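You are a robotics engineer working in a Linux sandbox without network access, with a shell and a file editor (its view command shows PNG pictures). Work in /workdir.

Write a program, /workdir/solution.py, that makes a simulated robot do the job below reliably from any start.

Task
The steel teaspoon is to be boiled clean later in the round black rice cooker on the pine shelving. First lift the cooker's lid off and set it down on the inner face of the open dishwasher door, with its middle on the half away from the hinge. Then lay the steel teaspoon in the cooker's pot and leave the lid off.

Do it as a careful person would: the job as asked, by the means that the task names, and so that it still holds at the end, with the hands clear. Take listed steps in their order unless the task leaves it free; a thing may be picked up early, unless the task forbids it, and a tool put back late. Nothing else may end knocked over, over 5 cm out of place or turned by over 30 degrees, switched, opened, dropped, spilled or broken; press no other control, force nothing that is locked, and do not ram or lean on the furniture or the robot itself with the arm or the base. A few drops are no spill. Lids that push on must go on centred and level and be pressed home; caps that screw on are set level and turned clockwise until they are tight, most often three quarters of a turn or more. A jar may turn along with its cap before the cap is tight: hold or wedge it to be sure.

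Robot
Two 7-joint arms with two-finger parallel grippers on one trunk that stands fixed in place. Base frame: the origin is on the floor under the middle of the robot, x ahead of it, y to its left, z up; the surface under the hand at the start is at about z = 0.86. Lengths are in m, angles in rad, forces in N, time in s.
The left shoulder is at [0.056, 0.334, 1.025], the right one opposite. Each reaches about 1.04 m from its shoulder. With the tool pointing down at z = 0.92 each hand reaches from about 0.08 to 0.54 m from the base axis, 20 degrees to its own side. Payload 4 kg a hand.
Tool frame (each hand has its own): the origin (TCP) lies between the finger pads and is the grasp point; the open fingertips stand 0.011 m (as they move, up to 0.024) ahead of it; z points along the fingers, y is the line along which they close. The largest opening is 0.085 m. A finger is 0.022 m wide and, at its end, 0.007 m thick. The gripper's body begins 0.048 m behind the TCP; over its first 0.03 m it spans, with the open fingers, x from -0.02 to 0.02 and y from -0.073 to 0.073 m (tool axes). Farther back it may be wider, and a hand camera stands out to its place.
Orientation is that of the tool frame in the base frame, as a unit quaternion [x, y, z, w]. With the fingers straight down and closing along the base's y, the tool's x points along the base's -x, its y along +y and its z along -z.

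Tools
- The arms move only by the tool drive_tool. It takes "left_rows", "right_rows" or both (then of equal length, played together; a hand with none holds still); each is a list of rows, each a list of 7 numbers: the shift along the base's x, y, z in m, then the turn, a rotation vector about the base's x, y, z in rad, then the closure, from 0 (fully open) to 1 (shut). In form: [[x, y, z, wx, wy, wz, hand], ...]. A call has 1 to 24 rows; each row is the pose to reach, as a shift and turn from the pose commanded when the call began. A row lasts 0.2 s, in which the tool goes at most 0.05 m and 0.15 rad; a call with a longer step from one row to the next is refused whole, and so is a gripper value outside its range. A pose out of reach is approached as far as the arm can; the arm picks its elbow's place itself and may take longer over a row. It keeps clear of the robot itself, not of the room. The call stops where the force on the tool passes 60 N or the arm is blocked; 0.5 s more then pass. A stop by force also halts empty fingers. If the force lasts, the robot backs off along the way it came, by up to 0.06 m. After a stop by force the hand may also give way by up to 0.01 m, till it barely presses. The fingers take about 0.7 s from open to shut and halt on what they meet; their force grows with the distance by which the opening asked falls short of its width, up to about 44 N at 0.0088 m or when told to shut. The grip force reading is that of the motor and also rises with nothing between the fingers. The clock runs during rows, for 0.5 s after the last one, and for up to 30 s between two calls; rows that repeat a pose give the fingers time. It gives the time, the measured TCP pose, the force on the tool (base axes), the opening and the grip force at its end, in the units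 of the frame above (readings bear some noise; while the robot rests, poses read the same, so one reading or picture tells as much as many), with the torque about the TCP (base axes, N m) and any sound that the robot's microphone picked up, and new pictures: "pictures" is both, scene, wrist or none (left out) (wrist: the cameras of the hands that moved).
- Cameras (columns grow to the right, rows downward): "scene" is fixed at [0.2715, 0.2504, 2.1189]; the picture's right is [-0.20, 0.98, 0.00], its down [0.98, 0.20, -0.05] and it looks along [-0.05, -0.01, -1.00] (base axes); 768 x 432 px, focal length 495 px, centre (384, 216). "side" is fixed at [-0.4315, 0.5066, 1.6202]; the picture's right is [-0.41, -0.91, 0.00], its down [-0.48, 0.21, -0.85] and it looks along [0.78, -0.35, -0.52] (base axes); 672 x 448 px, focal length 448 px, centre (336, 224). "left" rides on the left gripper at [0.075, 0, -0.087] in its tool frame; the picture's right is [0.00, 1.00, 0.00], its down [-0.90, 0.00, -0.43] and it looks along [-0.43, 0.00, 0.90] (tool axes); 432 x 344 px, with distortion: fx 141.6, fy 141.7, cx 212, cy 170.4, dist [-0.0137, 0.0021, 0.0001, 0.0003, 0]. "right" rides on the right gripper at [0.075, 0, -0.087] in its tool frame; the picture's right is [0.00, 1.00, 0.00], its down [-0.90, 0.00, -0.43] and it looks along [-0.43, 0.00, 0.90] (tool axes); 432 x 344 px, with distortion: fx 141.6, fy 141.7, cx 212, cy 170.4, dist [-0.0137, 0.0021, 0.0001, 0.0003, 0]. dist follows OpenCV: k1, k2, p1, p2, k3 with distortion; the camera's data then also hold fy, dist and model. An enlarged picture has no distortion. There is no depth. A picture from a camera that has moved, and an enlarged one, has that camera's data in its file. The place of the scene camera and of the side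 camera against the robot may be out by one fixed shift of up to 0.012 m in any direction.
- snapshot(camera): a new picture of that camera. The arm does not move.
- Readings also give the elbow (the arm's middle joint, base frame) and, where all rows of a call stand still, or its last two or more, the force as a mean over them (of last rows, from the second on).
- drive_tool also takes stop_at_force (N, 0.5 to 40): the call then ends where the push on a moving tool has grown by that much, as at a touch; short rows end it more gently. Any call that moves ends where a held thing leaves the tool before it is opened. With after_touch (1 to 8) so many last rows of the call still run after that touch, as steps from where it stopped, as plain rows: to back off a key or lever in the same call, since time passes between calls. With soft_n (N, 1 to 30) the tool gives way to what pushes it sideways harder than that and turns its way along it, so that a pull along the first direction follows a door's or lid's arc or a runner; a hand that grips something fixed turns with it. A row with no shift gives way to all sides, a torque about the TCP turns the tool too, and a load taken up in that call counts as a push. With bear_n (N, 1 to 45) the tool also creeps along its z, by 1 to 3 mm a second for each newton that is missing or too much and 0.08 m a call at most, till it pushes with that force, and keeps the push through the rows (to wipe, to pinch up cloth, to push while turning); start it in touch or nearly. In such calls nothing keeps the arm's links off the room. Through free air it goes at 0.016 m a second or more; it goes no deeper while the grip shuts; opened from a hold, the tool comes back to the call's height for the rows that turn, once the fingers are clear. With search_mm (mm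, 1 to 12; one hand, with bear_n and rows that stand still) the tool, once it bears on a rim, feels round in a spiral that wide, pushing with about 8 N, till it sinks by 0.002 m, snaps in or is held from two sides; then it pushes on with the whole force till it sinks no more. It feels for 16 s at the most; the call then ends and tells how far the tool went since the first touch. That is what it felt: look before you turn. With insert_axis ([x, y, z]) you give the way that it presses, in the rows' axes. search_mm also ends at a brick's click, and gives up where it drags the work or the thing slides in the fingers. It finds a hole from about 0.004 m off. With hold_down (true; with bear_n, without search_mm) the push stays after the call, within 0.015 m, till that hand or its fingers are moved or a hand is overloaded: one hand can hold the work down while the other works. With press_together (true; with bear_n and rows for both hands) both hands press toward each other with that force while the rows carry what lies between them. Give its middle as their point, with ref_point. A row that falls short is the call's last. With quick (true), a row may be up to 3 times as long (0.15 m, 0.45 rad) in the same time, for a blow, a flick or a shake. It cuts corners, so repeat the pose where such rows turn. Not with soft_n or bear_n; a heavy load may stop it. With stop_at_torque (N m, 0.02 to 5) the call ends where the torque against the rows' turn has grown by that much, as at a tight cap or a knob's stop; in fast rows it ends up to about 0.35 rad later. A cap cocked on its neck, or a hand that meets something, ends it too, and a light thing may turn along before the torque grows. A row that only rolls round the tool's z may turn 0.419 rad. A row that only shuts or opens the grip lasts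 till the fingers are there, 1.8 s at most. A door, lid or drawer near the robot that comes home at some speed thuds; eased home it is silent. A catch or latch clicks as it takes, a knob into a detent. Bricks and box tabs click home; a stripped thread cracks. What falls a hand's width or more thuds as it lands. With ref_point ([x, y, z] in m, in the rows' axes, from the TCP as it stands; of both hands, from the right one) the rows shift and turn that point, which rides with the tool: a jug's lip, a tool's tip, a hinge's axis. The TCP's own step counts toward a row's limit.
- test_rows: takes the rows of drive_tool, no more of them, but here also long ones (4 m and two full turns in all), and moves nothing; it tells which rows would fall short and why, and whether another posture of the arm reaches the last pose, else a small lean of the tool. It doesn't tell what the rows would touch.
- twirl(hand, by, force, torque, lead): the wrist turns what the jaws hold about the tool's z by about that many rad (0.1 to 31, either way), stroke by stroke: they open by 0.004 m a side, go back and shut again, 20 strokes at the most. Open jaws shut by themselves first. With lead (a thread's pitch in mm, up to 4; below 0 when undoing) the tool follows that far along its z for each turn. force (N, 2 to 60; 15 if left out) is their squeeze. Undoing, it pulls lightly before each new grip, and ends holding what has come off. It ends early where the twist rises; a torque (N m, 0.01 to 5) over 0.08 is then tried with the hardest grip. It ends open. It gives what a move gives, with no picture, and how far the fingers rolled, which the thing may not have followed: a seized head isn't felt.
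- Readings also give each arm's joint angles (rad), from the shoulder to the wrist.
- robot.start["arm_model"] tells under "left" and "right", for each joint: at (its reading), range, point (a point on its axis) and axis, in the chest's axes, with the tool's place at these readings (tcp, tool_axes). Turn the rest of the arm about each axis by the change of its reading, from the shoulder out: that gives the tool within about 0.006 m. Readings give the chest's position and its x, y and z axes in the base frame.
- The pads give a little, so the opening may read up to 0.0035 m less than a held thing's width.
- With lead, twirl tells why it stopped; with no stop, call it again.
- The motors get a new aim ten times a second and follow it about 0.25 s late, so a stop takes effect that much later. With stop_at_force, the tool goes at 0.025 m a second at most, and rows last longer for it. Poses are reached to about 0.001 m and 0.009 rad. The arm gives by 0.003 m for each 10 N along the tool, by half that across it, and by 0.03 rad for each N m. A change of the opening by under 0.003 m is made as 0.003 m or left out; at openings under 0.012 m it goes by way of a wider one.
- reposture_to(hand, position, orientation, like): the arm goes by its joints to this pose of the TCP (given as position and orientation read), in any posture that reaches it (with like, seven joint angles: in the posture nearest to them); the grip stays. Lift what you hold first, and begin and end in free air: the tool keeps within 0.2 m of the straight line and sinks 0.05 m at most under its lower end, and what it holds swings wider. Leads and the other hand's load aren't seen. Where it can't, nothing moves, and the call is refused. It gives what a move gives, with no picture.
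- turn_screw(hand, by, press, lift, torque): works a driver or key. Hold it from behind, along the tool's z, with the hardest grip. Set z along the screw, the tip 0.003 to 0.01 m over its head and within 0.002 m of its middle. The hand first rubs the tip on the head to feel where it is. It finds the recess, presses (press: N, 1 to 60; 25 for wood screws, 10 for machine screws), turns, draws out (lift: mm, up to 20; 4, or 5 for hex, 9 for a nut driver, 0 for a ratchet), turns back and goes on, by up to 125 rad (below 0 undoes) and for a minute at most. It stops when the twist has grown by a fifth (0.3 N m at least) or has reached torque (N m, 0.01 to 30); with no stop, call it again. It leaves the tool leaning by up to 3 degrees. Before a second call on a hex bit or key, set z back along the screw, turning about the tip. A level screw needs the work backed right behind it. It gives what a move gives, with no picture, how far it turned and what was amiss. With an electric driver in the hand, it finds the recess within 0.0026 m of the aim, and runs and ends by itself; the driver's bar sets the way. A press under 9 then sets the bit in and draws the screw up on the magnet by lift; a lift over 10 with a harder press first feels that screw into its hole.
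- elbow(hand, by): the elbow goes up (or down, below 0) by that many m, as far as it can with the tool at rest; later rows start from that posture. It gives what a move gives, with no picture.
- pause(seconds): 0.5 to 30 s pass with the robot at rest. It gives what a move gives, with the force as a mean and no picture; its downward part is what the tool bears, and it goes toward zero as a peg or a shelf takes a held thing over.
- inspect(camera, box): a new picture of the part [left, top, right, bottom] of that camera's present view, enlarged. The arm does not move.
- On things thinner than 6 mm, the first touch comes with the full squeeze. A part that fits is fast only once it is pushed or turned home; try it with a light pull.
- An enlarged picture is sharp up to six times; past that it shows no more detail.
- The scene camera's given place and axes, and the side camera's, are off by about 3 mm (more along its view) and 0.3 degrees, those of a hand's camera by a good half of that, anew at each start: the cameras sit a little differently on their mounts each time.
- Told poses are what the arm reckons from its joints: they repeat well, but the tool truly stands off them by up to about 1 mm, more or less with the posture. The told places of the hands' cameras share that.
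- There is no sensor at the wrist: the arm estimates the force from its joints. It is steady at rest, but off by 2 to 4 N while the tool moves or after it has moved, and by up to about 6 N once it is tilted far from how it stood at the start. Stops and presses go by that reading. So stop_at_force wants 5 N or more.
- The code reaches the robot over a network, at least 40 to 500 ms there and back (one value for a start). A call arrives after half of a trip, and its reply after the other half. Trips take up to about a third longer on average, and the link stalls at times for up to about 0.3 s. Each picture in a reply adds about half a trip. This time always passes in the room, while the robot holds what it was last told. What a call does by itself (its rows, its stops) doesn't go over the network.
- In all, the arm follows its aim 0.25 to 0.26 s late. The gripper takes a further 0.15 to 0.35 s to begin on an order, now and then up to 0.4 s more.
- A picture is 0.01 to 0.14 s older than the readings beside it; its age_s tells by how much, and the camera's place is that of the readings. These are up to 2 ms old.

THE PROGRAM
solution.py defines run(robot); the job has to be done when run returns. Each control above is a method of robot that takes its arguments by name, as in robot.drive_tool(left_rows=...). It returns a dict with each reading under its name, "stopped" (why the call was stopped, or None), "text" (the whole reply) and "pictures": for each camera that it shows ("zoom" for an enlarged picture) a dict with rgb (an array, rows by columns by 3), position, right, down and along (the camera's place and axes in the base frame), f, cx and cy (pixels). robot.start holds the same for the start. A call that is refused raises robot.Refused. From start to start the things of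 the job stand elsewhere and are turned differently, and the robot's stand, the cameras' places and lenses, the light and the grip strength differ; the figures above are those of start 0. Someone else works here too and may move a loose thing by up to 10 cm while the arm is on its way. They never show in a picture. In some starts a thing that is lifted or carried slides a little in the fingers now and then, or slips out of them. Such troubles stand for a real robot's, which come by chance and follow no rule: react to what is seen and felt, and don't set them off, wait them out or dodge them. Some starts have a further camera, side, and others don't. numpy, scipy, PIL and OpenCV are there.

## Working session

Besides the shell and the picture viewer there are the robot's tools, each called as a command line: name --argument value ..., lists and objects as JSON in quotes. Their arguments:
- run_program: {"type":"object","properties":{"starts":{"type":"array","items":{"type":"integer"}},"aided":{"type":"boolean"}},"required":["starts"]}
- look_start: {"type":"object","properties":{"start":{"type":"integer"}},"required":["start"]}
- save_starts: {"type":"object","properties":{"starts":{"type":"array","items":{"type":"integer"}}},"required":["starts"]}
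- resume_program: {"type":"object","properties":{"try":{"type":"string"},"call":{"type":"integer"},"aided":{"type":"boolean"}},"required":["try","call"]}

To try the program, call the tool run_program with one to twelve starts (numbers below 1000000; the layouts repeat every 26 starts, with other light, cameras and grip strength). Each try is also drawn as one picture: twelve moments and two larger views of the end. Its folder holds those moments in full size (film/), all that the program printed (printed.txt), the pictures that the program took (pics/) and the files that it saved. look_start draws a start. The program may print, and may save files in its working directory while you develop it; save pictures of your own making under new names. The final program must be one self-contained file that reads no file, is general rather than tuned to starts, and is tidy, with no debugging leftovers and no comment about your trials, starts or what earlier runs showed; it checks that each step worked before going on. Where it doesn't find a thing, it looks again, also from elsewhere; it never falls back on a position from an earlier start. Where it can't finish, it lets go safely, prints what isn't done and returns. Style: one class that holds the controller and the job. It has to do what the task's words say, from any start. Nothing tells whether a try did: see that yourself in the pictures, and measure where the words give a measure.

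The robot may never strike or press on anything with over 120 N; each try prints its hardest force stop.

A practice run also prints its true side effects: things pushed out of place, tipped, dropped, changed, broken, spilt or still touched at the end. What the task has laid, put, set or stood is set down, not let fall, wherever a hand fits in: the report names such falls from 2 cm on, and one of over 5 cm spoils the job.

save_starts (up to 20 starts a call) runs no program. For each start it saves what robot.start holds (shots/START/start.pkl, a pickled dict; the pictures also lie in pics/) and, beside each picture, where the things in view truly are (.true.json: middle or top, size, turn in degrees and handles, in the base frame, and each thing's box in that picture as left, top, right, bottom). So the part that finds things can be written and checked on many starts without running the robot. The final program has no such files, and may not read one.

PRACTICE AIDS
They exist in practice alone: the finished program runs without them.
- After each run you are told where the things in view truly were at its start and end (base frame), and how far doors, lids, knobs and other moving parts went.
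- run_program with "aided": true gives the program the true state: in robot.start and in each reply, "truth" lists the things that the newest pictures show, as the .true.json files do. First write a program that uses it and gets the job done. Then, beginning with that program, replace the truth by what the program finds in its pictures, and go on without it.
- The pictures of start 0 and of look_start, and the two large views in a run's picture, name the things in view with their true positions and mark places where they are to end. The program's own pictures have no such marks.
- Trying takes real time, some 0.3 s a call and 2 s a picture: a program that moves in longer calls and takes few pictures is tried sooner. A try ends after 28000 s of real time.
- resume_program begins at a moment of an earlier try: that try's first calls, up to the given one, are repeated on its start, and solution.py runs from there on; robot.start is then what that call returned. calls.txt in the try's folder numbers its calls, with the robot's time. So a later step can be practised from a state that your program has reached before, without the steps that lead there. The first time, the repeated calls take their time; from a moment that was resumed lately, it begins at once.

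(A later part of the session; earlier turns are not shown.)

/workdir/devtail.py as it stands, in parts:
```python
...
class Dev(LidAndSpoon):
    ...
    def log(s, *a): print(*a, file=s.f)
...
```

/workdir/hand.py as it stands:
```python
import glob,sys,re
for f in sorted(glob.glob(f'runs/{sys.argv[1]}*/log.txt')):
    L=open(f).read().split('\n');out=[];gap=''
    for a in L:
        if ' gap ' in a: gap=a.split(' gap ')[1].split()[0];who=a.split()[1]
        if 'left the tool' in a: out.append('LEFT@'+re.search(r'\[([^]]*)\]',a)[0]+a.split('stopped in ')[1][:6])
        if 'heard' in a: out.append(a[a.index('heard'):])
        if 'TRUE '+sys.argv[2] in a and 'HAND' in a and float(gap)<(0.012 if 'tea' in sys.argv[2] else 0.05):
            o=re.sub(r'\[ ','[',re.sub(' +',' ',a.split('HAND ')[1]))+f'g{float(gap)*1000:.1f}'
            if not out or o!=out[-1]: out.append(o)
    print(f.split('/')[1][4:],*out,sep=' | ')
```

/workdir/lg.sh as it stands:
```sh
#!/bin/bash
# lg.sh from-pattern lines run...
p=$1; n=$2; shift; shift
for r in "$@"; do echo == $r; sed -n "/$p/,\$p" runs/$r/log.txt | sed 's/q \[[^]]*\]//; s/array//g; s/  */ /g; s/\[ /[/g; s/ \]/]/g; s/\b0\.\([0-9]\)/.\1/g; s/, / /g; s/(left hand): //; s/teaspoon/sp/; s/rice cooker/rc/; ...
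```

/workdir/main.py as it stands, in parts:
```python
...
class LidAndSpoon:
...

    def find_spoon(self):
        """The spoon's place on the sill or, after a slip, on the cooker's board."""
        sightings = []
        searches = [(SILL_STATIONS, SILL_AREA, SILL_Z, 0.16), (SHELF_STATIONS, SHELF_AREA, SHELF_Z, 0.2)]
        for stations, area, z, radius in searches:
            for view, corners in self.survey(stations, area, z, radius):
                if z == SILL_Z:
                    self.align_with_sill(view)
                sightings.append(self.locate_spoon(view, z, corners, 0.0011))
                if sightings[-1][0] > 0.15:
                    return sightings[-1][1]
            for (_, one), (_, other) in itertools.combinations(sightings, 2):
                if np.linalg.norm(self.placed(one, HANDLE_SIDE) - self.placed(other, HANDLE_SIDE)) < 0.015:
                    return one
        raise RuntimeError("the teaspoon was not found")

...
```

run_program --starts '[6,9,7,15,24]' --aided true

```text
start 6: the program ran to its end; ended at 170 s after 87 calls; force stops 0; side effects: none; picture: runs/012_start6/film.png
truly, at the start (base frame, m): rice cooker lid middle [0.628, 0.381, 1.01], turned -118.0 degrees; open dishwasher door top [0.205, -0.049, 1.008], turned 0.0 degrees; teaspoon middle [0.245, 0.706, 1.085], turned 112.0 degrees; towel roll middle [0.566, -0.27, 1.051]; vinegar mister button middle [0.653, -0.38, 0.981], slid to -0.0 (shut 0.0, open 0.004); vinegar mister cap middle [0.653, -0.38, 0.978], turned -70.0 degrees; wooden scrubbing brush middle [0.49, -0.52, 0.907], turned 0.0 degrees; sugar jar middle [0.517, 0.312, 1.511], turned -90.0 degrees; dishwasher door middle [0.281, -0.05, 0.987], turned to 89.0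 degrees (shut 0.0, open 89.0); sump cover middle [0.535, -0.077, 0.987], turned 0.0 degrees; rice jar middle [0.506, 0.442, 1.509], turned -90.0 degrees; water mister cap middle [0.684, -0.429, 0.978], turned -70.0 degrees; vinegar mister middle [0.653, -0.38, 0.915], turned -70.0 degrees; potted plant middle [0.024, 0.609, 1.185], turned 0.0 degrees; rice jar clip middle [0.45, 0.442, 1.582], turned to -0.0 degrees (shut 0.0, open 80.0); sugar jar clip middle [0.452, 0.312, 1.585], turned to -0.0 degrees (shut 0.0, open 80.0)
truly, at the end (base frame, m): rice cooker lid middle [0.231, -0.046, 1.041], turned 169.0 degrees; open dishwasher door top [0.205, -0.049, 1.008], turned 0.0 degrees; teaspoon middle [0.632, 0.38, 0.922], turned -173.0 degrees; cooker top [0.628, 0.381, 0.915], turned -118.0 degrees; towel roll middle [0.566, -0.27, 1.051]; rice cooker heat dial middle [0.531, 0.432, 0.912], turned to 210.0 degrees (shut 210.0, open 0.0); vinegar mister cap middle [0.653, -0.38, 0.978], turned -70.0 degrees; wooden scrubbing brush middle [0.49, -0.52, 0.907], turned 0.0 degrees; dishwasher door middle [0.281, -0.049, 0.987], turned to 89.0 degrees (shut 0.0, open 89.0); sump cover middle [0.535, -0.077, 0.987], turned 0.0 degrees; water mister cap middle [0.684, -0.429, 0.978], turned -70.0 degrees; sugar jar middle [0.517, 0.312, 1.511], turned -90.0 degrees; vinegar mister middle [0.653, -0.38, 0.915], turned -70.0 degrees; lid middle [0.48, -0.172, 0.812], turned 0.0 degrees; rice cooker middle [0.628, 0.381, 0.922], turned -118.0 degrees; tub light button middle [0.479, -0.034, 1.336], slid to -0.0 (shut 0.0, open 0.002)
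truly, parts that move: vinegar mister button slides from 0 (shut) to 4 (open) mm: -0 at the start, -0 to -0 on the way, -0 at the end; dishwasher door turns from 0 (shut) to 89 (open) degrees: 89 at the start, 89 to 89 on the way, 89 at the end; rice jar clip turns from 0 (shut) to 80 (open) degrees: -0 at the start, -0 to -0 on the way, -0 at the end; sugar jar clip turns from 0 (shut) to 80 (open) degrees: -0 at the start, -0 to -0 on the way, -0 at the end; tub light button slides from 0 (shut) to 2 (open) mm: -0 at the start, -0 to -0 on the way, -0 at the end; rice cooker heat dial turns from 210 (shut) to 0 (open) degrees: 210 at the start, 210 to 210 on the way, 210 at the end; turmeric jar lid turns from 0 (shut) to 150 (open) degrees: -0 at the start, -0 to -0 on the way, -0 at the end; herbs jar lid turns from 0 (shut) to 150 (open) degrees: -0 at the start, -0 to -0 on the way, -0 at the end
Done: the lid is on the dishwasher door and the teaspoon is in the pot.

start 9: the program ran to its end; ended at 209 s after 94 calls; force stops 0; side effects: none; picture: runs/012_start9/film.png
truly, at the start (base frame, m): rice cooker lid middle [0.563, 0.395, 1.01], turned -16.0 degrees; open dishwasher door top [0.205, -0.049, 1.008], turned 0.0 degrees; teaspoon middle [0.258, 0.681, 1.085], turned 45.0 degrees; towel roll middle [0.566, -0.27, 1.051]; sugar jar middle [0.517, 0.312, 1.511], turned -90.0 degrees; vinegar mister button middle [0.653, -0.38, 0.981], slid to -0.0 (shut 0.0, open 0.004); vinegar mister cap middle [0.653, -0.38, 0.978], turned -70.0 degrees; wooden scrubbing brush middle [0.49, -0.52, 0.907], turned 0.0 degrees; rice jar middle [0.506, 0.442, 1.509], turned -90.0 degrees; dishwasher door middle [0.281, -0.05, 0.987],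 turned to 89.0 degrees (shut 0.0, open 89.0); sump cover middle [0.535, -0.077, 0.987], turned 0.0 degrees; water mister button middle [0.684, -0.429, 0.981], slid to -0.0 (shut 0.0, open 0.004); water mister cap middle [0.684, -0.429, 0.978], turned -70.0 degrees; vinegar mister middle [0.653, -0.38, 0.915], turned -70.0 degrees; lentils jar middle [0.533, 0.152, 1.526], turned -88.0 degrees; sugar jar clip middle [0.452, 0.312, 1.585], turned to -0.0 degrees (shut 0.0, open 80.0)
truly, at the end (base frame, m): rice cooker lid middle [0.228, -0.052, 1.041], turned -89.0 degrees; open dishwasher door top [0.205, -0.049, 1.008], turned 0.0 degrees; teaspoon middle [0.567, 0.396, 0.922], turned -170.0 degrees; cooker top [0.563, 0.395, 0.915], turned -16.0 degrees; towel roll middle [0.566, -0.27, 1.051]; rice cooker heat dial middle [0.533, 0.289, 0.912], turned to 210.0 degrees (shut 210.0, open 0.0); vinegar mister button middle [0.653, -0.38, 0.981], slid to -0.0 (shut 0.0, open 0.004); vinegar mister cap middle [0.653, -0.38, 0.978], turned -70.0 degrees; wooden scrubbing brush middle [0.49, -0.52, 0.907], turned 0.0 degrees; rice cooker middle [0.563, 0.395, 0.922], turned -16.0 degrees; dishwasher door middle [0.281, -0.049, 0.987], turned to 89.0 degrees (shut 0.0, open 89.0); sump cover middle [0.535, -0.077, 0.987], turned 0.0 degrees; water mister cap middle [0.684, -0.429, 0.978], turned -70.0 degrees; sugar jar middle [0.517, 0.312, 1.511], turned -90.0 degrees; vinegar mister middle [0.653, -0.38, 0.915], turned -70.0 degrees; lid middle [0.48, -0.172, 0.812], turned 0.0 degrees
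truly, parts that move: vinegar mister button slides from 0 (shut) to 4 (open) mm: -0 at the start, -0 to -0 on the way, -0 at the end; dishwasher door turns from 0 (shut) to 89 (open) degrees: 89 at the start, 89 to 89 on the way, 89 at the end; water mister button slides from 0 (shut) to 4 (open) mm: -0 at the start, -0 to -0 on the way, -0 at the end; sugar jar clip turns from 0 (shut) to 80 (open) degrees: -0 at the start, -0 to -0 on the way, -0 at the end; rice cooker heat dial turns from 210 (shut) to 0 (open) degrees: 210 at the start, 210 to 210 on the way, 210 at the end; water tank slides from 0 (shut) to 200 (open) mm: 0 at the start, 0 to 0 on the way, 0 at the end
Done: the lid is on the dishwasher door and the teaspoon is in the pot.

start 7: the program ran to its end; ended at 159 s after 72 calls; force stops 0; side effects: none; picture: runs/012_start7/film.png
truly, at the start (base frame, m): rice cooker lid middle [0.613, 0.452, 1.01], turned 50.0 degrees; open dishwasher door top [0.205, 0.001, 1.008], turned 0.0 degrees; teaspoon middle [0.341, 0.645, 1.085], turned 150.0 degrees; towel roll middle [0.566, -0.22, 1.051]; wooden scrubbing brush middle [0.49, -0.47, 0.907], turned 0.0 degrees; vinegar mister cap middle [0.653, -0.33, 0.978], turned -70.0 degrees; sugar jar middle [0.517, 0.362, 1.511], turned -90.0 degrees; water mister cap middle [0.684, -0.379, 0.978], turned -70.0 degrees; vinegar mister middle [0.653, -0.33, 0.915], turned -70.0 degrees; rice jar middle [0.506, 0.492, 1.509], turned -90.0 degrees; sump cover middle [0.535, -0.027, 0.987], turned 0.0 degrees; dishwasher door middle [0.281, 0.0, 0.987], turned to 89.0 degrees (shut 0.0, open 89.0); water mister middle [0.684, -0.379, 0.915], turned -70.0 degrees; lentils jar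 middle [0.533, 0.202, 1.526], turned -88.0 degrees; potted plant middle [0.024, 0.659, 1.185], turned 0.0 degrees; lid middle [0.48, -0.122, 0.812], turned 0.0 degrees
truly, at the end (base frame, m): rice cooker lid middle [0.228, 0.006, 1.041], turned -18.0 degrees; open dishwasher door top [0.205, 0.001, 1.008], turned 0.0 degrees; teaspoon middle [0.617, 0.451, 0.922], turned -168.0 degrees; cooker top [0.613, 0.452, 0.915], turned 50.0 degrees; towel roll middle [0.566, -0.22, 1.051]; wooden scrubbing brush middle [0.49, -0.47, 0.907], turned 0.0 degrees; vinegar mister cap middle [0.653, -0.33, 0.978], turned -70.0 degrees; water mister cap middle [0.684, -0.379, 0.978], turned -70.0 degrees; sugar jar middle [0.517, 0.362, 1.511], turned -90.0 degrees; vinegar mister middle [0.653, -0.33, 0.915], turned -70.0 degrees; rice cooker middle [0.613, 0.452, 0.922], turned 50.0 degrees; sump cover middle [0.535, -0.027, 0.987], turned 0.0 degrees; dishwasher door middle [0.281, 0.001, 0.987], turned to 89.0 degrees (shut 0.0, open 89.0); turmeric jar lid middle [0.501, 0.313, 0.809], turned to -0.0 degrees (shut 0.0, open 150.0); dishwasher filter middle [0.535, 0.091, 0.98], turned 0.0 degrees; water mister middle [0.684, -0.379, 0.915], turned -70.0 degrees
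truly, parts that move: dishwasher door turns from 0 (shut) to 89 (open) degrees: 89 at the start, 89 to 89 on the way, 89 at the end; tub light button slides from 0 (shut) to 2 (open) mm: -0 at the start, -0 to -0 on the way, -0 at the end; turmeric jar lid turns from 0 (shut) to 150 (open) degrees: -0 at the start, -0 to -0 on the way, -0 at the end; rice cooker heat dial turns from 210 (shut) to 0 (open) degrees: 210 at the start, 210 to 210 on the way, 210 at the end; water tank slides from 0 (shut) to 200 (open) mm: 0 at the start, 0 to 0 on the way, 0 at the end; turmeric jar clip turns from 0 (shut) to 80 (open) degrees: -0 at the start, -0 to -0 on the way, -0 at the end; beans jar lid turns from 0 (shut) to 150 (open) degrees: -0 at the start, -0 to -0 on the way, -0 at the end; chickpea jar lid turns from 0 (shut) to 150 (open) degrees: -0 at the start, -0 to -0 on the way, -0 at the end
Done: the lid is on the dishwasher door and the teaspoon is in the pot.

start 15: the program ran to its end; ended at 142 s after 68 calls; force stops 0; side effects: none; picture: runs/012_start15/film.png
truly, at the start (base frame, m): rice cooker lid middle [0.571, 0.312, 1.01], turned 35.0 degrees; open dishwasher door top [0.205, -0.049, 1.008], turned 0.0 degrees; teaspoon middle [0.277, 0.608, 1.084], turned 102.0 degrees; towel roll middle [0.566, -0.27, 1.051]; sugar jar middle [0.517, 0.312, 1.511], turned -90.0 degrees; vinegar mister button middle [0.653, -0.38, 0.981], slid to -0.0 (shut 0.0, open 0.004); vinegar mister cap middle [0.653, -0.38, 0.978], turned -70.0 degrees; wooden scrubbing brush middle [0.49, -0.52, 0.907], turned 0.0 degrees; dishwasher door middle [0.281, -0.05, 0.987], turned to 89.0 degrees (shut 0.0, open 89.0); rice jar middle [0.506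, 0.442, 1.509], turned -90.0 degrees; sump cover middle [0.535, -0.077, 0.987], turned 0.0 degrees; water mister cap middle [0.684, -0.429, 0.978], turned -70.0 degrees; vinegar mister middle [0.653, -0.38, 0.915], turned -70.0 degrees; lid middle [0.48, -0.172, 0.812], turned 0.0 degrees; rice jar clip middle [0.45, 0.442, 1.582], turned to -0.0 degrees (shut 0.0, open 80.0); water tank middle [0.527, -0.049, 0.905], slid to 0.0 (shut 0.0, open 0.2)
truly, at the end (base frame, m): rice cooker lid middle [0.23, -0.046, 1.041], turned -26.0 degrees; open dishwasher door top [0.205, -0.049, 1.008], turned 0.0 degrees; teaspoon middle [0.574, 0.315, 0.922], turned 179.0 degrees; cooker top [0.571, 0.313, 0.915], turned 35.0 degrees; towel roll middle [0.566, -0.27, 1.051]; vinegar mister button middle [0.653, -0.38, 0.981], slid to -0.0 (shut 0.0, open 0.004); vinegar mister cap middle [0.653, -0.38, 0.978], turned -70.0 degrees; wooden scrubbing brush middle [0.49, -0.52, 0.907], turned 0.0 degrees; rice cooker middle [0.571, 0.313, 0.922], turned 35.0 degrees; dishwasher door middle [0.281, -0.049, 0.987], turned to 89.0 degrees (shut 0.0, open 89.0); sump cover middle [0.535, -0.077, 0.987], turned 0.0 degrees; water mister cap middle [0.684, -0.429, 0.978], turned -70.0 degrees; sugar jar middle [0.517, 0.312, 1.511], turned -90.0 degrees; vinegar mister middle [0.653, -0.38, 0.915], turned -70.0 degrees; lid middle [0.48, -0.172, 0.812], turned 0.0 degrees; turmeric jar lid middle [0.501, 0.263, 0.809], turned to -0.0 degrees (shut 0.0, open 150.0)
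truly, parts that move: vinegar mister button slides from 0 (shut) to 4 (open) mm: -0 at the start, -0 to -0 on the way, -0 at the end; dishwasher door turns from 0 (shut) to 89 (open) degrees: 89 at the start, 89 to 89 on the way, 89 at the end; rice jar clip turns from 0 (shut) to 80 (open) degrees: -0 at the start, -0 to -0 on the way, -0 at the end; water tank slides from 0 (shut) to 200 (open) mm: 0 at the start, 0 to 0 on the way, 0 at the end; turmeric jar lid turns from 0 (shut) to 150 (open) degrees: -0 at the start, -0 to -0 on the way, -0 at the end; rice cooker heat dial turns from 210 (shut) to 0 (open) degrees: 210 at the start, 210 to 210 on the way, 210 at the end; herbs jar lid turns from 0 (shut) to 150 (open) degrees: -0 at the start, -0 to -0 on the way, -0 at the end; turmeric jar clip turns from 0 (shut) to 80 (open) degrees: -0 at the start, -0 to -0 on the way, -0 at the end
Done: the lid is on the dishwasher door and the teaspoon is in the pot.

start 24: the program ran to its end; ended at 149 s after 75 calls; force stops 0; side effects: none; picture: runs/012_start24/film.png
truly, at the start (base frame, m): rice cooker lid middle [0.835, 0.421, 1.01], turned -91.0 degrees; open dishwasher door top [0.355, 0.001, 1.008], turned 0.0 degrees; teaspoon middle [0.412, 0.658, 1.085], turned 112.0 degrees; dishwasher door middle [0.431, 0.0, 0.987], turned to 89.0 degrees (shut 0.0, open 89.0); towel roll middle [0.716, -0.22, 1.051]; wooden scrubbing brush middle [0.64, -0.47, 0.907], turned 0.0 degrees; potted plant middle [0.174, 0.659, 1.185], turned 0.0 degrees; sugar jar middle [0.667, 0.362, 1.511], turned -90.0 degrees; rice jar middle [0.656, 0.492, 1.509], turned -90.0 degrees
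truly, at the end (base frame, m): rice cooker lid middle [0.38, 0.005, 1.041], turned -148.0 degrees; open dishwasher door top [0.355, 0.001, 1.008], turned 0.0 degrees; teaspoon middle [0.838, 0.426, 0.922], turned -170.0 degrees; cooker top [0.835, 0.421, 0.915], turned -91.0 degrees; rice cooker heat dial middle [0.725, 0.422, 0.912], turned to 210.0 degrees (shut 210.0, open 0.0); sugar jar middle [0.667, 0.362, 1.511], turned -90.0 degrees; dishwasher door middle [0.431, 0.001, 0.987], turned to 89.0 degrees (shut 0.0, open 89.0); towel roll middle [0.716, -0.22, 1.051]; wooden scrubbing brush middle [0.64, -0.47, 0.907], turned 0.0 degrees; dishwasher filter middle [0.685, 0.091, 0.98], turned 0.0 degrees; turmeric jar clip middle [0.616, 0.293, 0.787], turned to -0.0 degrees (shut 0.0, open 80.0); rice jar middle [0.656, 0.492, 1.509], turned -90.0 degrees; rice cooker middle [0.835, 0.421, 0.922], turned -91.0 degrees; herbs jar clip middle [0.612, 0.216, 0.787], turned to -0.0 degrees (shut 0.0, open 80.0); turmeric jar middle [0.647, 0.311, 0.766], turned -60.0 degrees; potted plant middle [0.174, 0.659, 1.185], turned 0.0 degrees
truly, parts that move: dishwasher door turns from 0 (shut) to 89 (open) degrees: 89 at the start, 89 to 89 on the way, 89 at the end; water tank slides from 0 (shut) to 200 (open) mm: 0 at the start, 0 to 0 on the way, 0 at the end; rice cooker heat dial turns from 210 (shut) to 0 (open) degrees: 210 at the start, 210 to 210 on the way, 210 at the end; chickpea jar lid turns from 0 (shut) to 150 (open) degrees: -0 at the start, -0 to -0 on the way, -0 at the end; spray arm hub turns from 0 (shut) to 360 (open) degrees: -0 at the start, -0 to -0 on the way, -0 at the end; turmeric jar clip turns from 0 (shut) to 80 (open) degrees: -0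 at the start, -0 to -0 on the way, -0 at the end; herbs jar clip turns from 0 (shut) to 80 (open) degrees: -0 at the start, -0 to -0 on the way, -0 at the end
Done: the lid is on the dishwasher door and the teaspoon is in the pot.
```

```bash
cd /workdir && python3 hand.py 012 teaspoon; ./lg.sh carry_to_pot 30 012_start24; grep -h 'see.*pot' runs/012*/log.txt | awk '{print $3,$4}' | sort | awk '{a[$1]=a[$1]" "$2} END{for(k in a)print k,a[k]}'
```

```text
start15 | [-8 0 18] [-28 0 18]g6.0 | [-8 0 18] [-27 0 18]g6.0 | [-8 0 17] [-27 0 17]g6.0 | [-8 1 17] [-27 0 18]g6.0 | [-32 0 0] [-13 0 2]g8.4 | [-32 0 -1] [-13 0 2]g8.4 | [-32 1 0] [-13 0 2]g8.4 | [-32 1 -1] [-13 0 2]g8.4 | [-32 0 1] [-13 0 2]g8.4 | [-31 0 -3] [-12 1 0]g8.4
start24 | [9 -1 17] [28 0 18]g6.1 | [8 0 17] [28 0 18]g6.1 | [9 -1 17] [28 0 17]g6.1 | [9 -1 17] [28 0 18]g6.1 | [-30 0 0] [-10 0 2]g8.0 | [-30 -1 0] [-10 0 2]g8.0 | [-25 0 5] [-6 0 5]g7.6 | [-22 0 -2] [-3 0 2]g7.6
start6 | [8 1 18] [26 0 14]g5.9 | LEFT@[0.273 0.629 1.115]row 7  | [-30 1 37] [-12 0 33]g0.0 | [9 0 17] [28 0 17]g5.9 | [9 0 17] [29 0 17]g5.9 | [9 0 17] [28 0 17]g5.9 | [-29 0 -1] [-10 0 2]g8.1 | [-29 0 -1] [-10 0 1]g8.1 | [-27 0 1] [-7 0 3]g8.1 | [-26 0 2] [-7 0 3]g8.1 | [-26 0 -2] [-7 0 1]g8.1
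start7 | [-6 0 18] [-25 0 20]g6.0 | [-6 0 18] [-26 0 20]g6.0 | [-6 0 18] [-25 0 20]g6.0 | [-6 0 18] [-26 0 20]g6.0 | [-33 -1 -1] [-14 0 1]g8.3 | [-33 0 -1] [-13 0 1]g8.3 | [-33 0 0] [-13 0 2]g8.3 | [-29 0 3] [-9 0 4]g8.1 | [-29 0 2] [-10 0 4]g8.1 | [-26 0 -1] [-6 0 2]g8.1
start9 | [24 -3 26] [5 0 23]g2.7 | [24 -4 27] [5 0 23]g2.7 | [24 -3 27] [5 0 23]g2.7 | [24 -3 25] [5 0 23]g2.7 | [-7 -1 17] [-25 0 18]g6.0 | [-6 0 17] [-26 0 18]g6.0 | [-6 -1 18] [-25 -1 18]g6.0 | [-35 1 -1] [-15 1 1]g8.3 | [-35 0 -1] [-16 1 1]g8.3 | [-30 1 2] [-11 0 3]g8.0 | [-30 0 2] [-11 0 3]g8.0 | [-30 0 0] [-10 0 2]g8.0
== 012_start24
58 carry<carry_to_pot 111.2 [.424 .599 1.111] F [2.4 1.2 -1.8] gap .008 
 TRUE sp [.426 .629 1.111] 87.0 8 [1.096 1.126] HAND [-30 -1 0] [-10 0 2]
 plan (([.865 .425 .949]) ([3. -24. 7.]) 'clear' .026 4 .2)
59 carry<carry_to_pot 116.5 [.802 .419 1.1] F [1.6 .0 -1.9] gap .0076 
 TRUE sp [.79 .418 1.077] -173.0 52 [1.017 1.137] HAND [-25 0 5] [-6 0 5]
 see 13 pot_from_close<carry_to_pot .19 [.834 .422 0.] [0. 0. 0.]
 plan (([.867 .426 .949]) ([3. -24. 7.]) 'clear' .026 3 .1)
61 carry<carry_to_pot 119.7 [.868 .424 1.06] F [2.5 -1.1 -1.6] gap .0076 
 TRUE sp [.853 .422 1.039] -173.0 45 [.985 1.094] HAND [-25 0 5] [-6 0 5]
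62 touch_down<carry_to_pot 125.2 [.868 .426 .989] F [.5 .2 -.4] gap .0076 
 TRUE sp [.849 .423 .971] -173.0 34 [.926 1.016] HAND [-25 0 5] [-6 0 5]
63 touch_down<carry_to_pot 129.6 [.865 .426 .942] F [-1.7 -.8 .6] gap .0076 row 17 TOUCH
 TRUE sp [.844 .423 .935] -173.0 15 [.91 .96] HAND [-22 0 -2] [-3 0 2]
64 set_gap<carry_to_pot 131.6 [.865 .426 .942] F [1.6 .0 -.6] gap .022 
 TRUE sp [.838 .426 .922] -170.0 18 [.911 .934] HAND [-33 -3 7] [-14 -4 16]
65 carry_to_pot<spoon_step 133.8 [.806 .419 1.101] F [.3 -1.0 -1.8] gap .022 
66 spoon_in_pot<spoon_step 135.4 [.785 .416 1.087] F [1.4 -1.3 -1.5] gap .0851 
 see 14 pot_from_close<spoon_in_pot .29 [.833 .42 0.] [0. 0. 0.]
 see 14 spoon_in_pot<spoon_step .25 [.79 .419 .915] [0. 0. 188.7]
 see 15 find_lid<lid_step .44 [.377 .007 1.009] [0. 0. 0.]
spoon_in_pot<spoon_step  0.24 0.25 0.25 0.36 0.43
pot_from_close<spoon_in_pot  0.22 0.26 0.27 0.27 0.29
pot_from_close<carry_to_pot  0.16 0.16 0.18 0.19 0.2
find_pot<spoon_step  0.37 0.37 0.38 0.39 0.44
```

View /workdir/runs/012_start24/film.png

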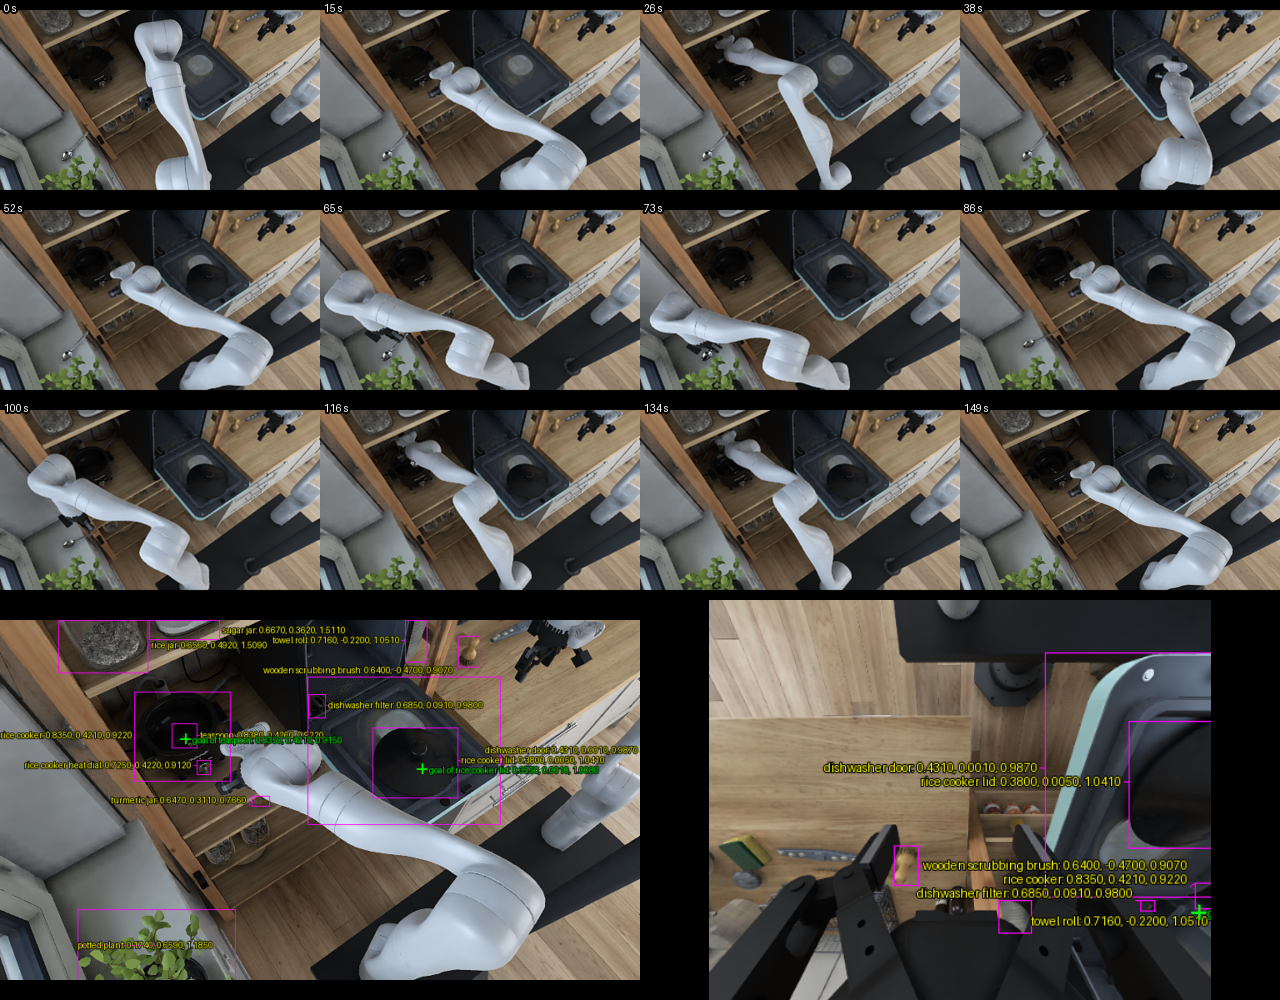

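```bash
cd /workdir && cp main.py main_v3.py
cat > st.py <<'E'
# summary of logged runs: python3 st.py 013
import glob,sys,re,collections
F=collections.defaultdict(list)
for f in sorted(glob.glob(f'runs/{sys.argv[1]}*/log.txt')):
    out=[];n=f.split('start')[1].split('/')[0]
    for a in open(f):
        w=a.split()
        if w[0]=='see': F[w[2].split('<')[0]+('*' if 'carry_to' in w[2] else '')].append((float(w[3]),n+':'+w[1]))
        if w[0]=='see' and w[2].startswith(('find_spoon','find_lid','spoon_in')): out.append({'find_s':'S','find_l':'L','spoon_':'P'}[w[2][:6]]+w[3][1:])
        if w[0]=='MISHAP': out.append(a.strip())
        if w[1]=='set_gap<shut': out.append('g%.1f'%(1000*float(a.split(' gap ')[1].split()[0])))
        if 'left the tool' in a: out.append('LEFT:'+w[1])
        if 'heard' in a: out.append(a[a.index('heard'):].strip())
        if 'stopped' in a and 'TOUCH' not in a and 'left the' not in a: out.append(a[a.index('stopped'):].strip())
    print(n,*out)
for k,v in F.items(): print(k,len(v),'low',*['%.2f@%s'%x for x in sorted(v)[:7]])
E
```

```text
(no output)
```

run_program --starts '[52,53,54,56,63,65,66,70,71,73,74,75]' --aided true

```text
start 52: the program ran to its end; ended at 143 s after 70 calls; force stops 0; side effects: none; picture: runs/013_start52/film.png
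truly, at the start (base frame, m): rice cooker lid middle [0.576, 0.324, 1.01], turned 41.0 degrees; open dishwasher door top [0.205, -0.049, 1.008], turned 0.0 degrees; teaspoon middle [0.301, 0.64, 1.085], turned -76.0 degrees; towel roll middle [0.566, -0.27, 1.051]; vinegar mister button middle [0.653, -0.38, 0.981], slid to -0.0 (shut 0.0, open 0.004); vinegar mister cap middle [0.653, -0.38, 0.978], turned -70.0 degrees; wooden scrubbing brush middle [0.49, -0.52, 0.907], turned 0.0 degrees; dishwasher door middle [0.281, -0.05, 0.987], turned to 89.0 degrees (shut 0.0, open 89.0); sump cover middle [0.535, -0.077, 0.987], turned 0.0 degrees; sugar jar middle [0.517, 0.312, 1.511], turned -90.0 degrees; rice jar middle [0.506, 0.442, 1.509], turned -90.0 degrees; water mister cap middle [0.684, -0.429, 0.978], turned -70.0 degrees; potted plant middle [0.024, 0.609, 1.185], turned 0.0 degrees; vinegar mister middle [0.653, -0.38, 0.915], turned -70.0 degrees; tub light button middle [0.479, -0.034, 1.336], slid to -0.0 (shut 0.0, open 0.002); rice jar clip middle [0.45, 0.442, 1.582], turned to -0.0 degrees (shut 0.0, open 80.0)
truly, at the end (base frame, m): rice cooker lid middle [0.231, -0.042, 1.041], turned -20.0 degrees; open dishwasher door top [0.205, -0.049, 1.008], turned 0.0 degrees; teaspoon middle [0.579, 0.324, 0.922], turned 179.0 degrees; cooker top [0.576, 0.324, 0.915], turned 41.0 degrees; towel roll middle [0.566, -0.27, 1.051]; vinegar mister button middle [0.653, -0.38, 0.981], slid to -0.0 (shut 0.0, open 0.004); vinegar mister cap middle [0.653, -0.38, 0.978], turned -70.0 degrees; wooden scrubbing brush middle [0.49, -0.52, 0.907], turned 0.0 degrees; rice cooker middle [0.576, 0.324, 0.922], turned 41.0 degrees; dishwasher door middle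 [0.281, -0.049, 0.987], turned to 89.0 degrees (shut 0.0, open 89.0); sump cover middle [0.535, -0.077, 0.987], turned 0.0 degrees; water mister cap middle [0.684, -0.429, 0.978], turned -70.0 degrees; sugar jar middle [0.517, 0.312, 1.511], turned -90.0 degrees; vinegar mister middle [0.653, -0.38, 0.915], turned -70.0 degrees; tub light button middle [0.479, -0.034, 1.336], slid to -0.0 (shut 0.0, open 0.002); dishwasher filter middle [0.535, 0.041, 0.98], turned 0.0 degrees
truly, parts that move: vinegar mister button slides from 0 (shut) to 4 (open) mm: -0 at the start, -0 to -0 on the way, -0 at the end; dishwasher door turns from 0 (shut) to 89 (open) degrees: 89 at the start, 89 to 89 on the way, 89 at the end; tub light button slides from 0 (shut) to 2 (open) mm: -0 at the start, -0 to -0 on the way, -0 at the end; rice jar clip turns from 0 (shut) to 80 (open) degrees: -0 at the start, -0 to -0 on the way, -0 at the end; sugar jar clip turns from 0 (shut) to 80 (open) degrees: -0 at the start, -0 to -0 on the way, -0 at the end; rice cooker heat dial turns from 210 (shut) to 0 (open) degrees: 210 at the start, 210 to 210 on the way, 210 at the end; herbs jar lid turns from 0 (shut) to 150 (open) degrees: -0 at the start, -0 to -0 on the way, -0 at the end; herbs jar clip turns from 0 (shut) to 80 (open) degrees: -0 at the start, -0 to -0 on the way, -0 at the end
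Done: the lid is on the dishwasher door and the teaspoon is in the pot.

start 53: the program ran to its end; ended at 200 s after 97 calls; force stops 0; side effects: none; picture: runs/013_start53/film.png
truly, at the start (base frame, m): rice cooker lid middle [0.603, 0.328, 1.01], turned -93.0 degrees; open dishwasher door top [0.205, -0.049, 1.008], turned 0.0 degrees; teaspoon middle [0.257, 0.677, 1.085], turned -118.0 degrees; towel roll middle [0.566, -0.27, 1.051]; sugar jar middle [0.517, 0.312, 1.511], turned -90.0 degrees; vinegar mister cap middle [0.653, -0.38, 0.978], turned -70.0 degrees; wooden scrubbing brush middle [0.49, -0.52, 0.907], turned 0.0 degrees; rice jar middle [0.506, 0.442, 1.509], turned -90.0 degrees; dishwasher door middle [0.281, -0.05, 0.987], turned to 89.0 degrees (shut 0.0, open 89.0); sump cover middle [0.535, -0.077, 0.987], turned 0.0 degrees; water mister button middle [0.684, -0.429, 0.981], slid to -0.0 (shut 0.0, open 0.004); water mister cap middle [0.684, -0.429, 0.978], turned -70.0 degrees; lentils jar middle [0.533, 0.152, 1.526], turned -88.0 degrees; vinegar mister middle [0.653, -0.38, 0.915], turned -70.0 degrees; rice jar clip middle [0.45, 0.442, 1.582], turned to -0.0 degrees (shut 0.0, open 80.0); tub light button middle [0.479, -0.034, 1.336], slid to -0.0 (shut 0.0, open 0.002)
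truly, at the end (base frame, m): rice cooker lid middle [0.229, -0.046, 1.041], turned -159.0 degrees; open dishwasher door top [0.205, -0.049, 1.008], turned 0.0 degrees; teaspoon middle [0.606, 0.329, 0.922], turned -180.0 degrees; cooker top [0.603, 0.328, 0.915], turned -93.0 degrees; towel roll middle [0.566, -0.27, 1.051]; rice cooker heat dial middle [0.493, 0.334, 0.912], turned to 210.0 degrees (shut 210.0, open 0.0); vinegar mister button middle [0.653, -0.38, 0.981], slid to -0.0 (shut 0.0, open 0.004); vinegar mister cap middle [0.653, -0.38, 0.978], turned -70.0 degrees; wooden scrubbing brush middle [0.49, -0.52, 0.907], turned 0.0 degrees; dishwasher door middle [0.281, -0.049, 0.987], turned to 89.0 degrees (shut 0.0, open 89.0); sump cover middle [0.535, -0.077, 0.987], turned 0.0 degrees; rice cooker middle [0.603, 0.328, 0.922], turned -93.0 degrees; water mister button middle [0.684, -0.429, 0.981], slid to -0.0 (shut 0.0, open 0.004); water mister cap middle [0.684, -0.429, 0.978], turned -70.0 degrees; sugar jar middle [0.517, 0.312, 1.511], turned -90.0 degrees; vinegar mister middle [0.653, -0.38, 0.915], turned -70.0 degrees
truly, parts that move: dishwasher door turns from 0 (shut) to 89 (open) degrees: 89 at the start, 89 to 89 on the way, 89 at the end; water mister button slides from 0 (shut) to 4 (open) mm: -0 at the start, -0 to -0 on the way, -0 at the end; rice jar clip turns from 0 (shut) to 80 (open) degrees: -0 at the start, -0 to -0 on the way, -0 at the end; tub light button slides from 0 (shut) to 2 (open) mm: -0 at the start, -0 to -0 on the way, -0 at the end; rice cooker heat dial turns from 210 (shut) to 0 (open) degrees: 210 at the start, 210 to 210 on the way, 210 at the end; water tank slides from 0 (shut) to 200 (open) mm: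 0 at the start, 0 to 0 on the way, 0 at the end; turmeric jar lid turns from 0 (shut) to 150 (open) degrees: -0 at the start, -0 to -0 on the way, -0 at the end; herbs jar lid turns from 0 (shut) to 150 (open) degrees: -0 at the start, -0 to -0 on the way, -0 at the end
Done: the lid is on the dishwasher door and the teaspoon is in the pot.

start 54: the program ran to its end; ended at 155 s after 77 calls; force stops 0; side effects: none; picture: runs/013_start54/film.png
truly, at the start (base frame, m): rice cooker lid middle [0.633, 0.395, 1.01], turned -90.0 degrees; open dishwasher door top [0.205, -0.049, 1.008], turned 0.0 degrees; teaspoon middle [0.33, 0.589, 1.085], turned 169.0 degrees; towel roll middle [0.566, -0.27, 1.051]; sugar jar middle [0.517, 0.312, 1.511], turned -90.0 degrees; vinegar mister button middle [0.653, -0.38, 0.981], slid to -0.0 (shut 0.0, open 0.004); vinegar mister cap middle [0.653, -0.38, 0.978], turned -70.0 degrees; wooden scrubbing brush middle [0.49, -0.52, 0.907], turned 0.0 degrees; dishwasher door middle [0.281, -0.05, 0.987], turned to 89.0 degrees (shut 0.0, open 89.0); rice jar middle [0.506, 0.442, 1.509], turned -90.0 degrees; sump cover middle [0.535, -0.077, 0.987], turned 0.0 degrees; water mister cap middle [0.684, -0.429, 0.978], turned -70.0 degrees; vinegar mister middle [0.653, -0.38, 0.915], turned -70.0 degrees; sugar jar clip middle [0.452, 0.312, 1.585], turned to -0.0 degrees (shut 0.0, open 80.0); lentils jar middle [0.533, 0.152, 1.526], turned -88.0 degrees; water tank middle [0.527, -0.049, 0.905], slid to 0.0 (shut 0.0, open 0.2)
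truly, at the end (base frame, m): rice cooker lid middle [0.229, -0.047, 1.041], turned -163.0 degrees; open dishwasher door top [0.205, -0.049, 1.008], turned 0.0 degrees; teaspoon middle [0.635, 0.398, 0.922], turned -172.0 degrees; cooker top [0.633, 0.395, 0.915], turned -90.0 degrees; towel roll middle [0.566, -0.27, 1.051]; rice cooker heat dial middle [0.523, 0.394, 0.912], turned to 210.0 degrees (shut 210.0, open 0.0); vinegar mister button middle [0.653, -0.38, 0.981], slid to -0.0 (shut 0.0, open 0.004); vinegar mister cap middle [0.653, -0.38, 0.978], turned -70.0 degrees; wooden scrubbing brush middle [0.49, -0.52, 0.907], turned 0.0 degrees; dishwasher door middle [0.281, -0.049, 0.987], turned to 89.0 degrees (shut 0.0, open 89.0); sump cover middle [0.535, -0.077, 0.987], turned 0.0 degrees; water mister cap middle [0.684, -0.429, 0.978], turned -70.0 degrees; sugar jar middle [0.517, 0.312, 1.511], turned -90.0 degrees; vinegar mister middle [0.653, -0.38, 0.915], turned -70.0 degrees; lid middle [0.48, -0.172, 0.812], turned 0.0 degrees; rice cooker middle [0.633, 0.395, 0.922], turned -90.0 degrees
truly, parts that move: vinegar mister button slides from 0 (shut) to 4 (open) mm: -0 at the start, -0 to -0 on the way, -0 at the end; dishwasher door turns from 0 (shut) to 89 (open) degrees: 89 at the start, 89 to 89 on the way, 89 at the end; sugar jar clip turns from 0 (shut) to 80 (open) degrees: -0 at the start, -0 to -0 on the way, -0 at the end; water tank slides from 0 (shut) to 200 (open) mm: 0 at the start, 0 to 0 on the way, 0 at the end; rice cooker heat dial turns from 210 (shut) to 0 (open) degrees: 210 at the start, 210 to 210 on the way, 210 at the end; turmeric jar lid turns from 0 (shut) to 150 (open) degrees: -0 at the start, -0 to -0 on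 the way, -0 at the end; turmeric jar clip turns from 0 (shut) to 80 (open) degrees: -0 at the start, -0 to -0 on the way, -0 at the end; herbs jar clip turns from 0 (shut) to 80 (open) degrees: -0 at the start, -0 to -0 on the way, -0 at the end
Done: the lid is on the dishwasher door and the teaspoon is in the pot.

start 56: the program ran to its end; ended at 166 s after 70 calls; force stops 0; side effects: none; picture: runs/013_start56/film.png
truly, at the start (base frame, m): rice cooker lid middle [0.596, 0.381, 1.01], turned -78.0 degrees; open dishwasher door top [0.205, -0.049, 1.008], turned 0.0 degrees; teaspoon middle [0.28, 0.705, 1.085], turned -79.0 degrees; towel roll middle [0.566, -0.27, 1.051]; vinegar mister cap middle [0.653, -0.38, 0.978], turned -70.0 degrees; wooden scrubbing brush middle [0.49, -0.52, 0.907], turned 0.0 degrees; sugar jar middle [0.517, 0.312, 1.511], turned -90.0 degrees; dishwasher door middle [0.281, -0.05, 0.987], turned to 89.0 degrees (shut 0.0, open 89.0); sump cover middle [0.535, -0.077, 0.987], turned 0.0 degrees; rice jar middle [0.506, 0.442, 1.509], turned -90.0 degrees; water mister cap middle [0.684, -0.429, 0.978], turned -70.0 degrees; vinegar mister middle [0.653, -0.38, 0.915], turned -70.0 degrees; lid middle [0.48, -0.172, 0.812], turned 0.0 degrees; potted plant middle [0.024, 0.609, 1.185], turned 0.0 degrees; tub light button middle [0.479, -0.034, 1.336], slid to -0.0 (shut 0.0, open 0.002); sugar jar clip middle [0.452, 0.312, 1.585], turned to -0.0 degrees (shut 0.0, open 80.0)
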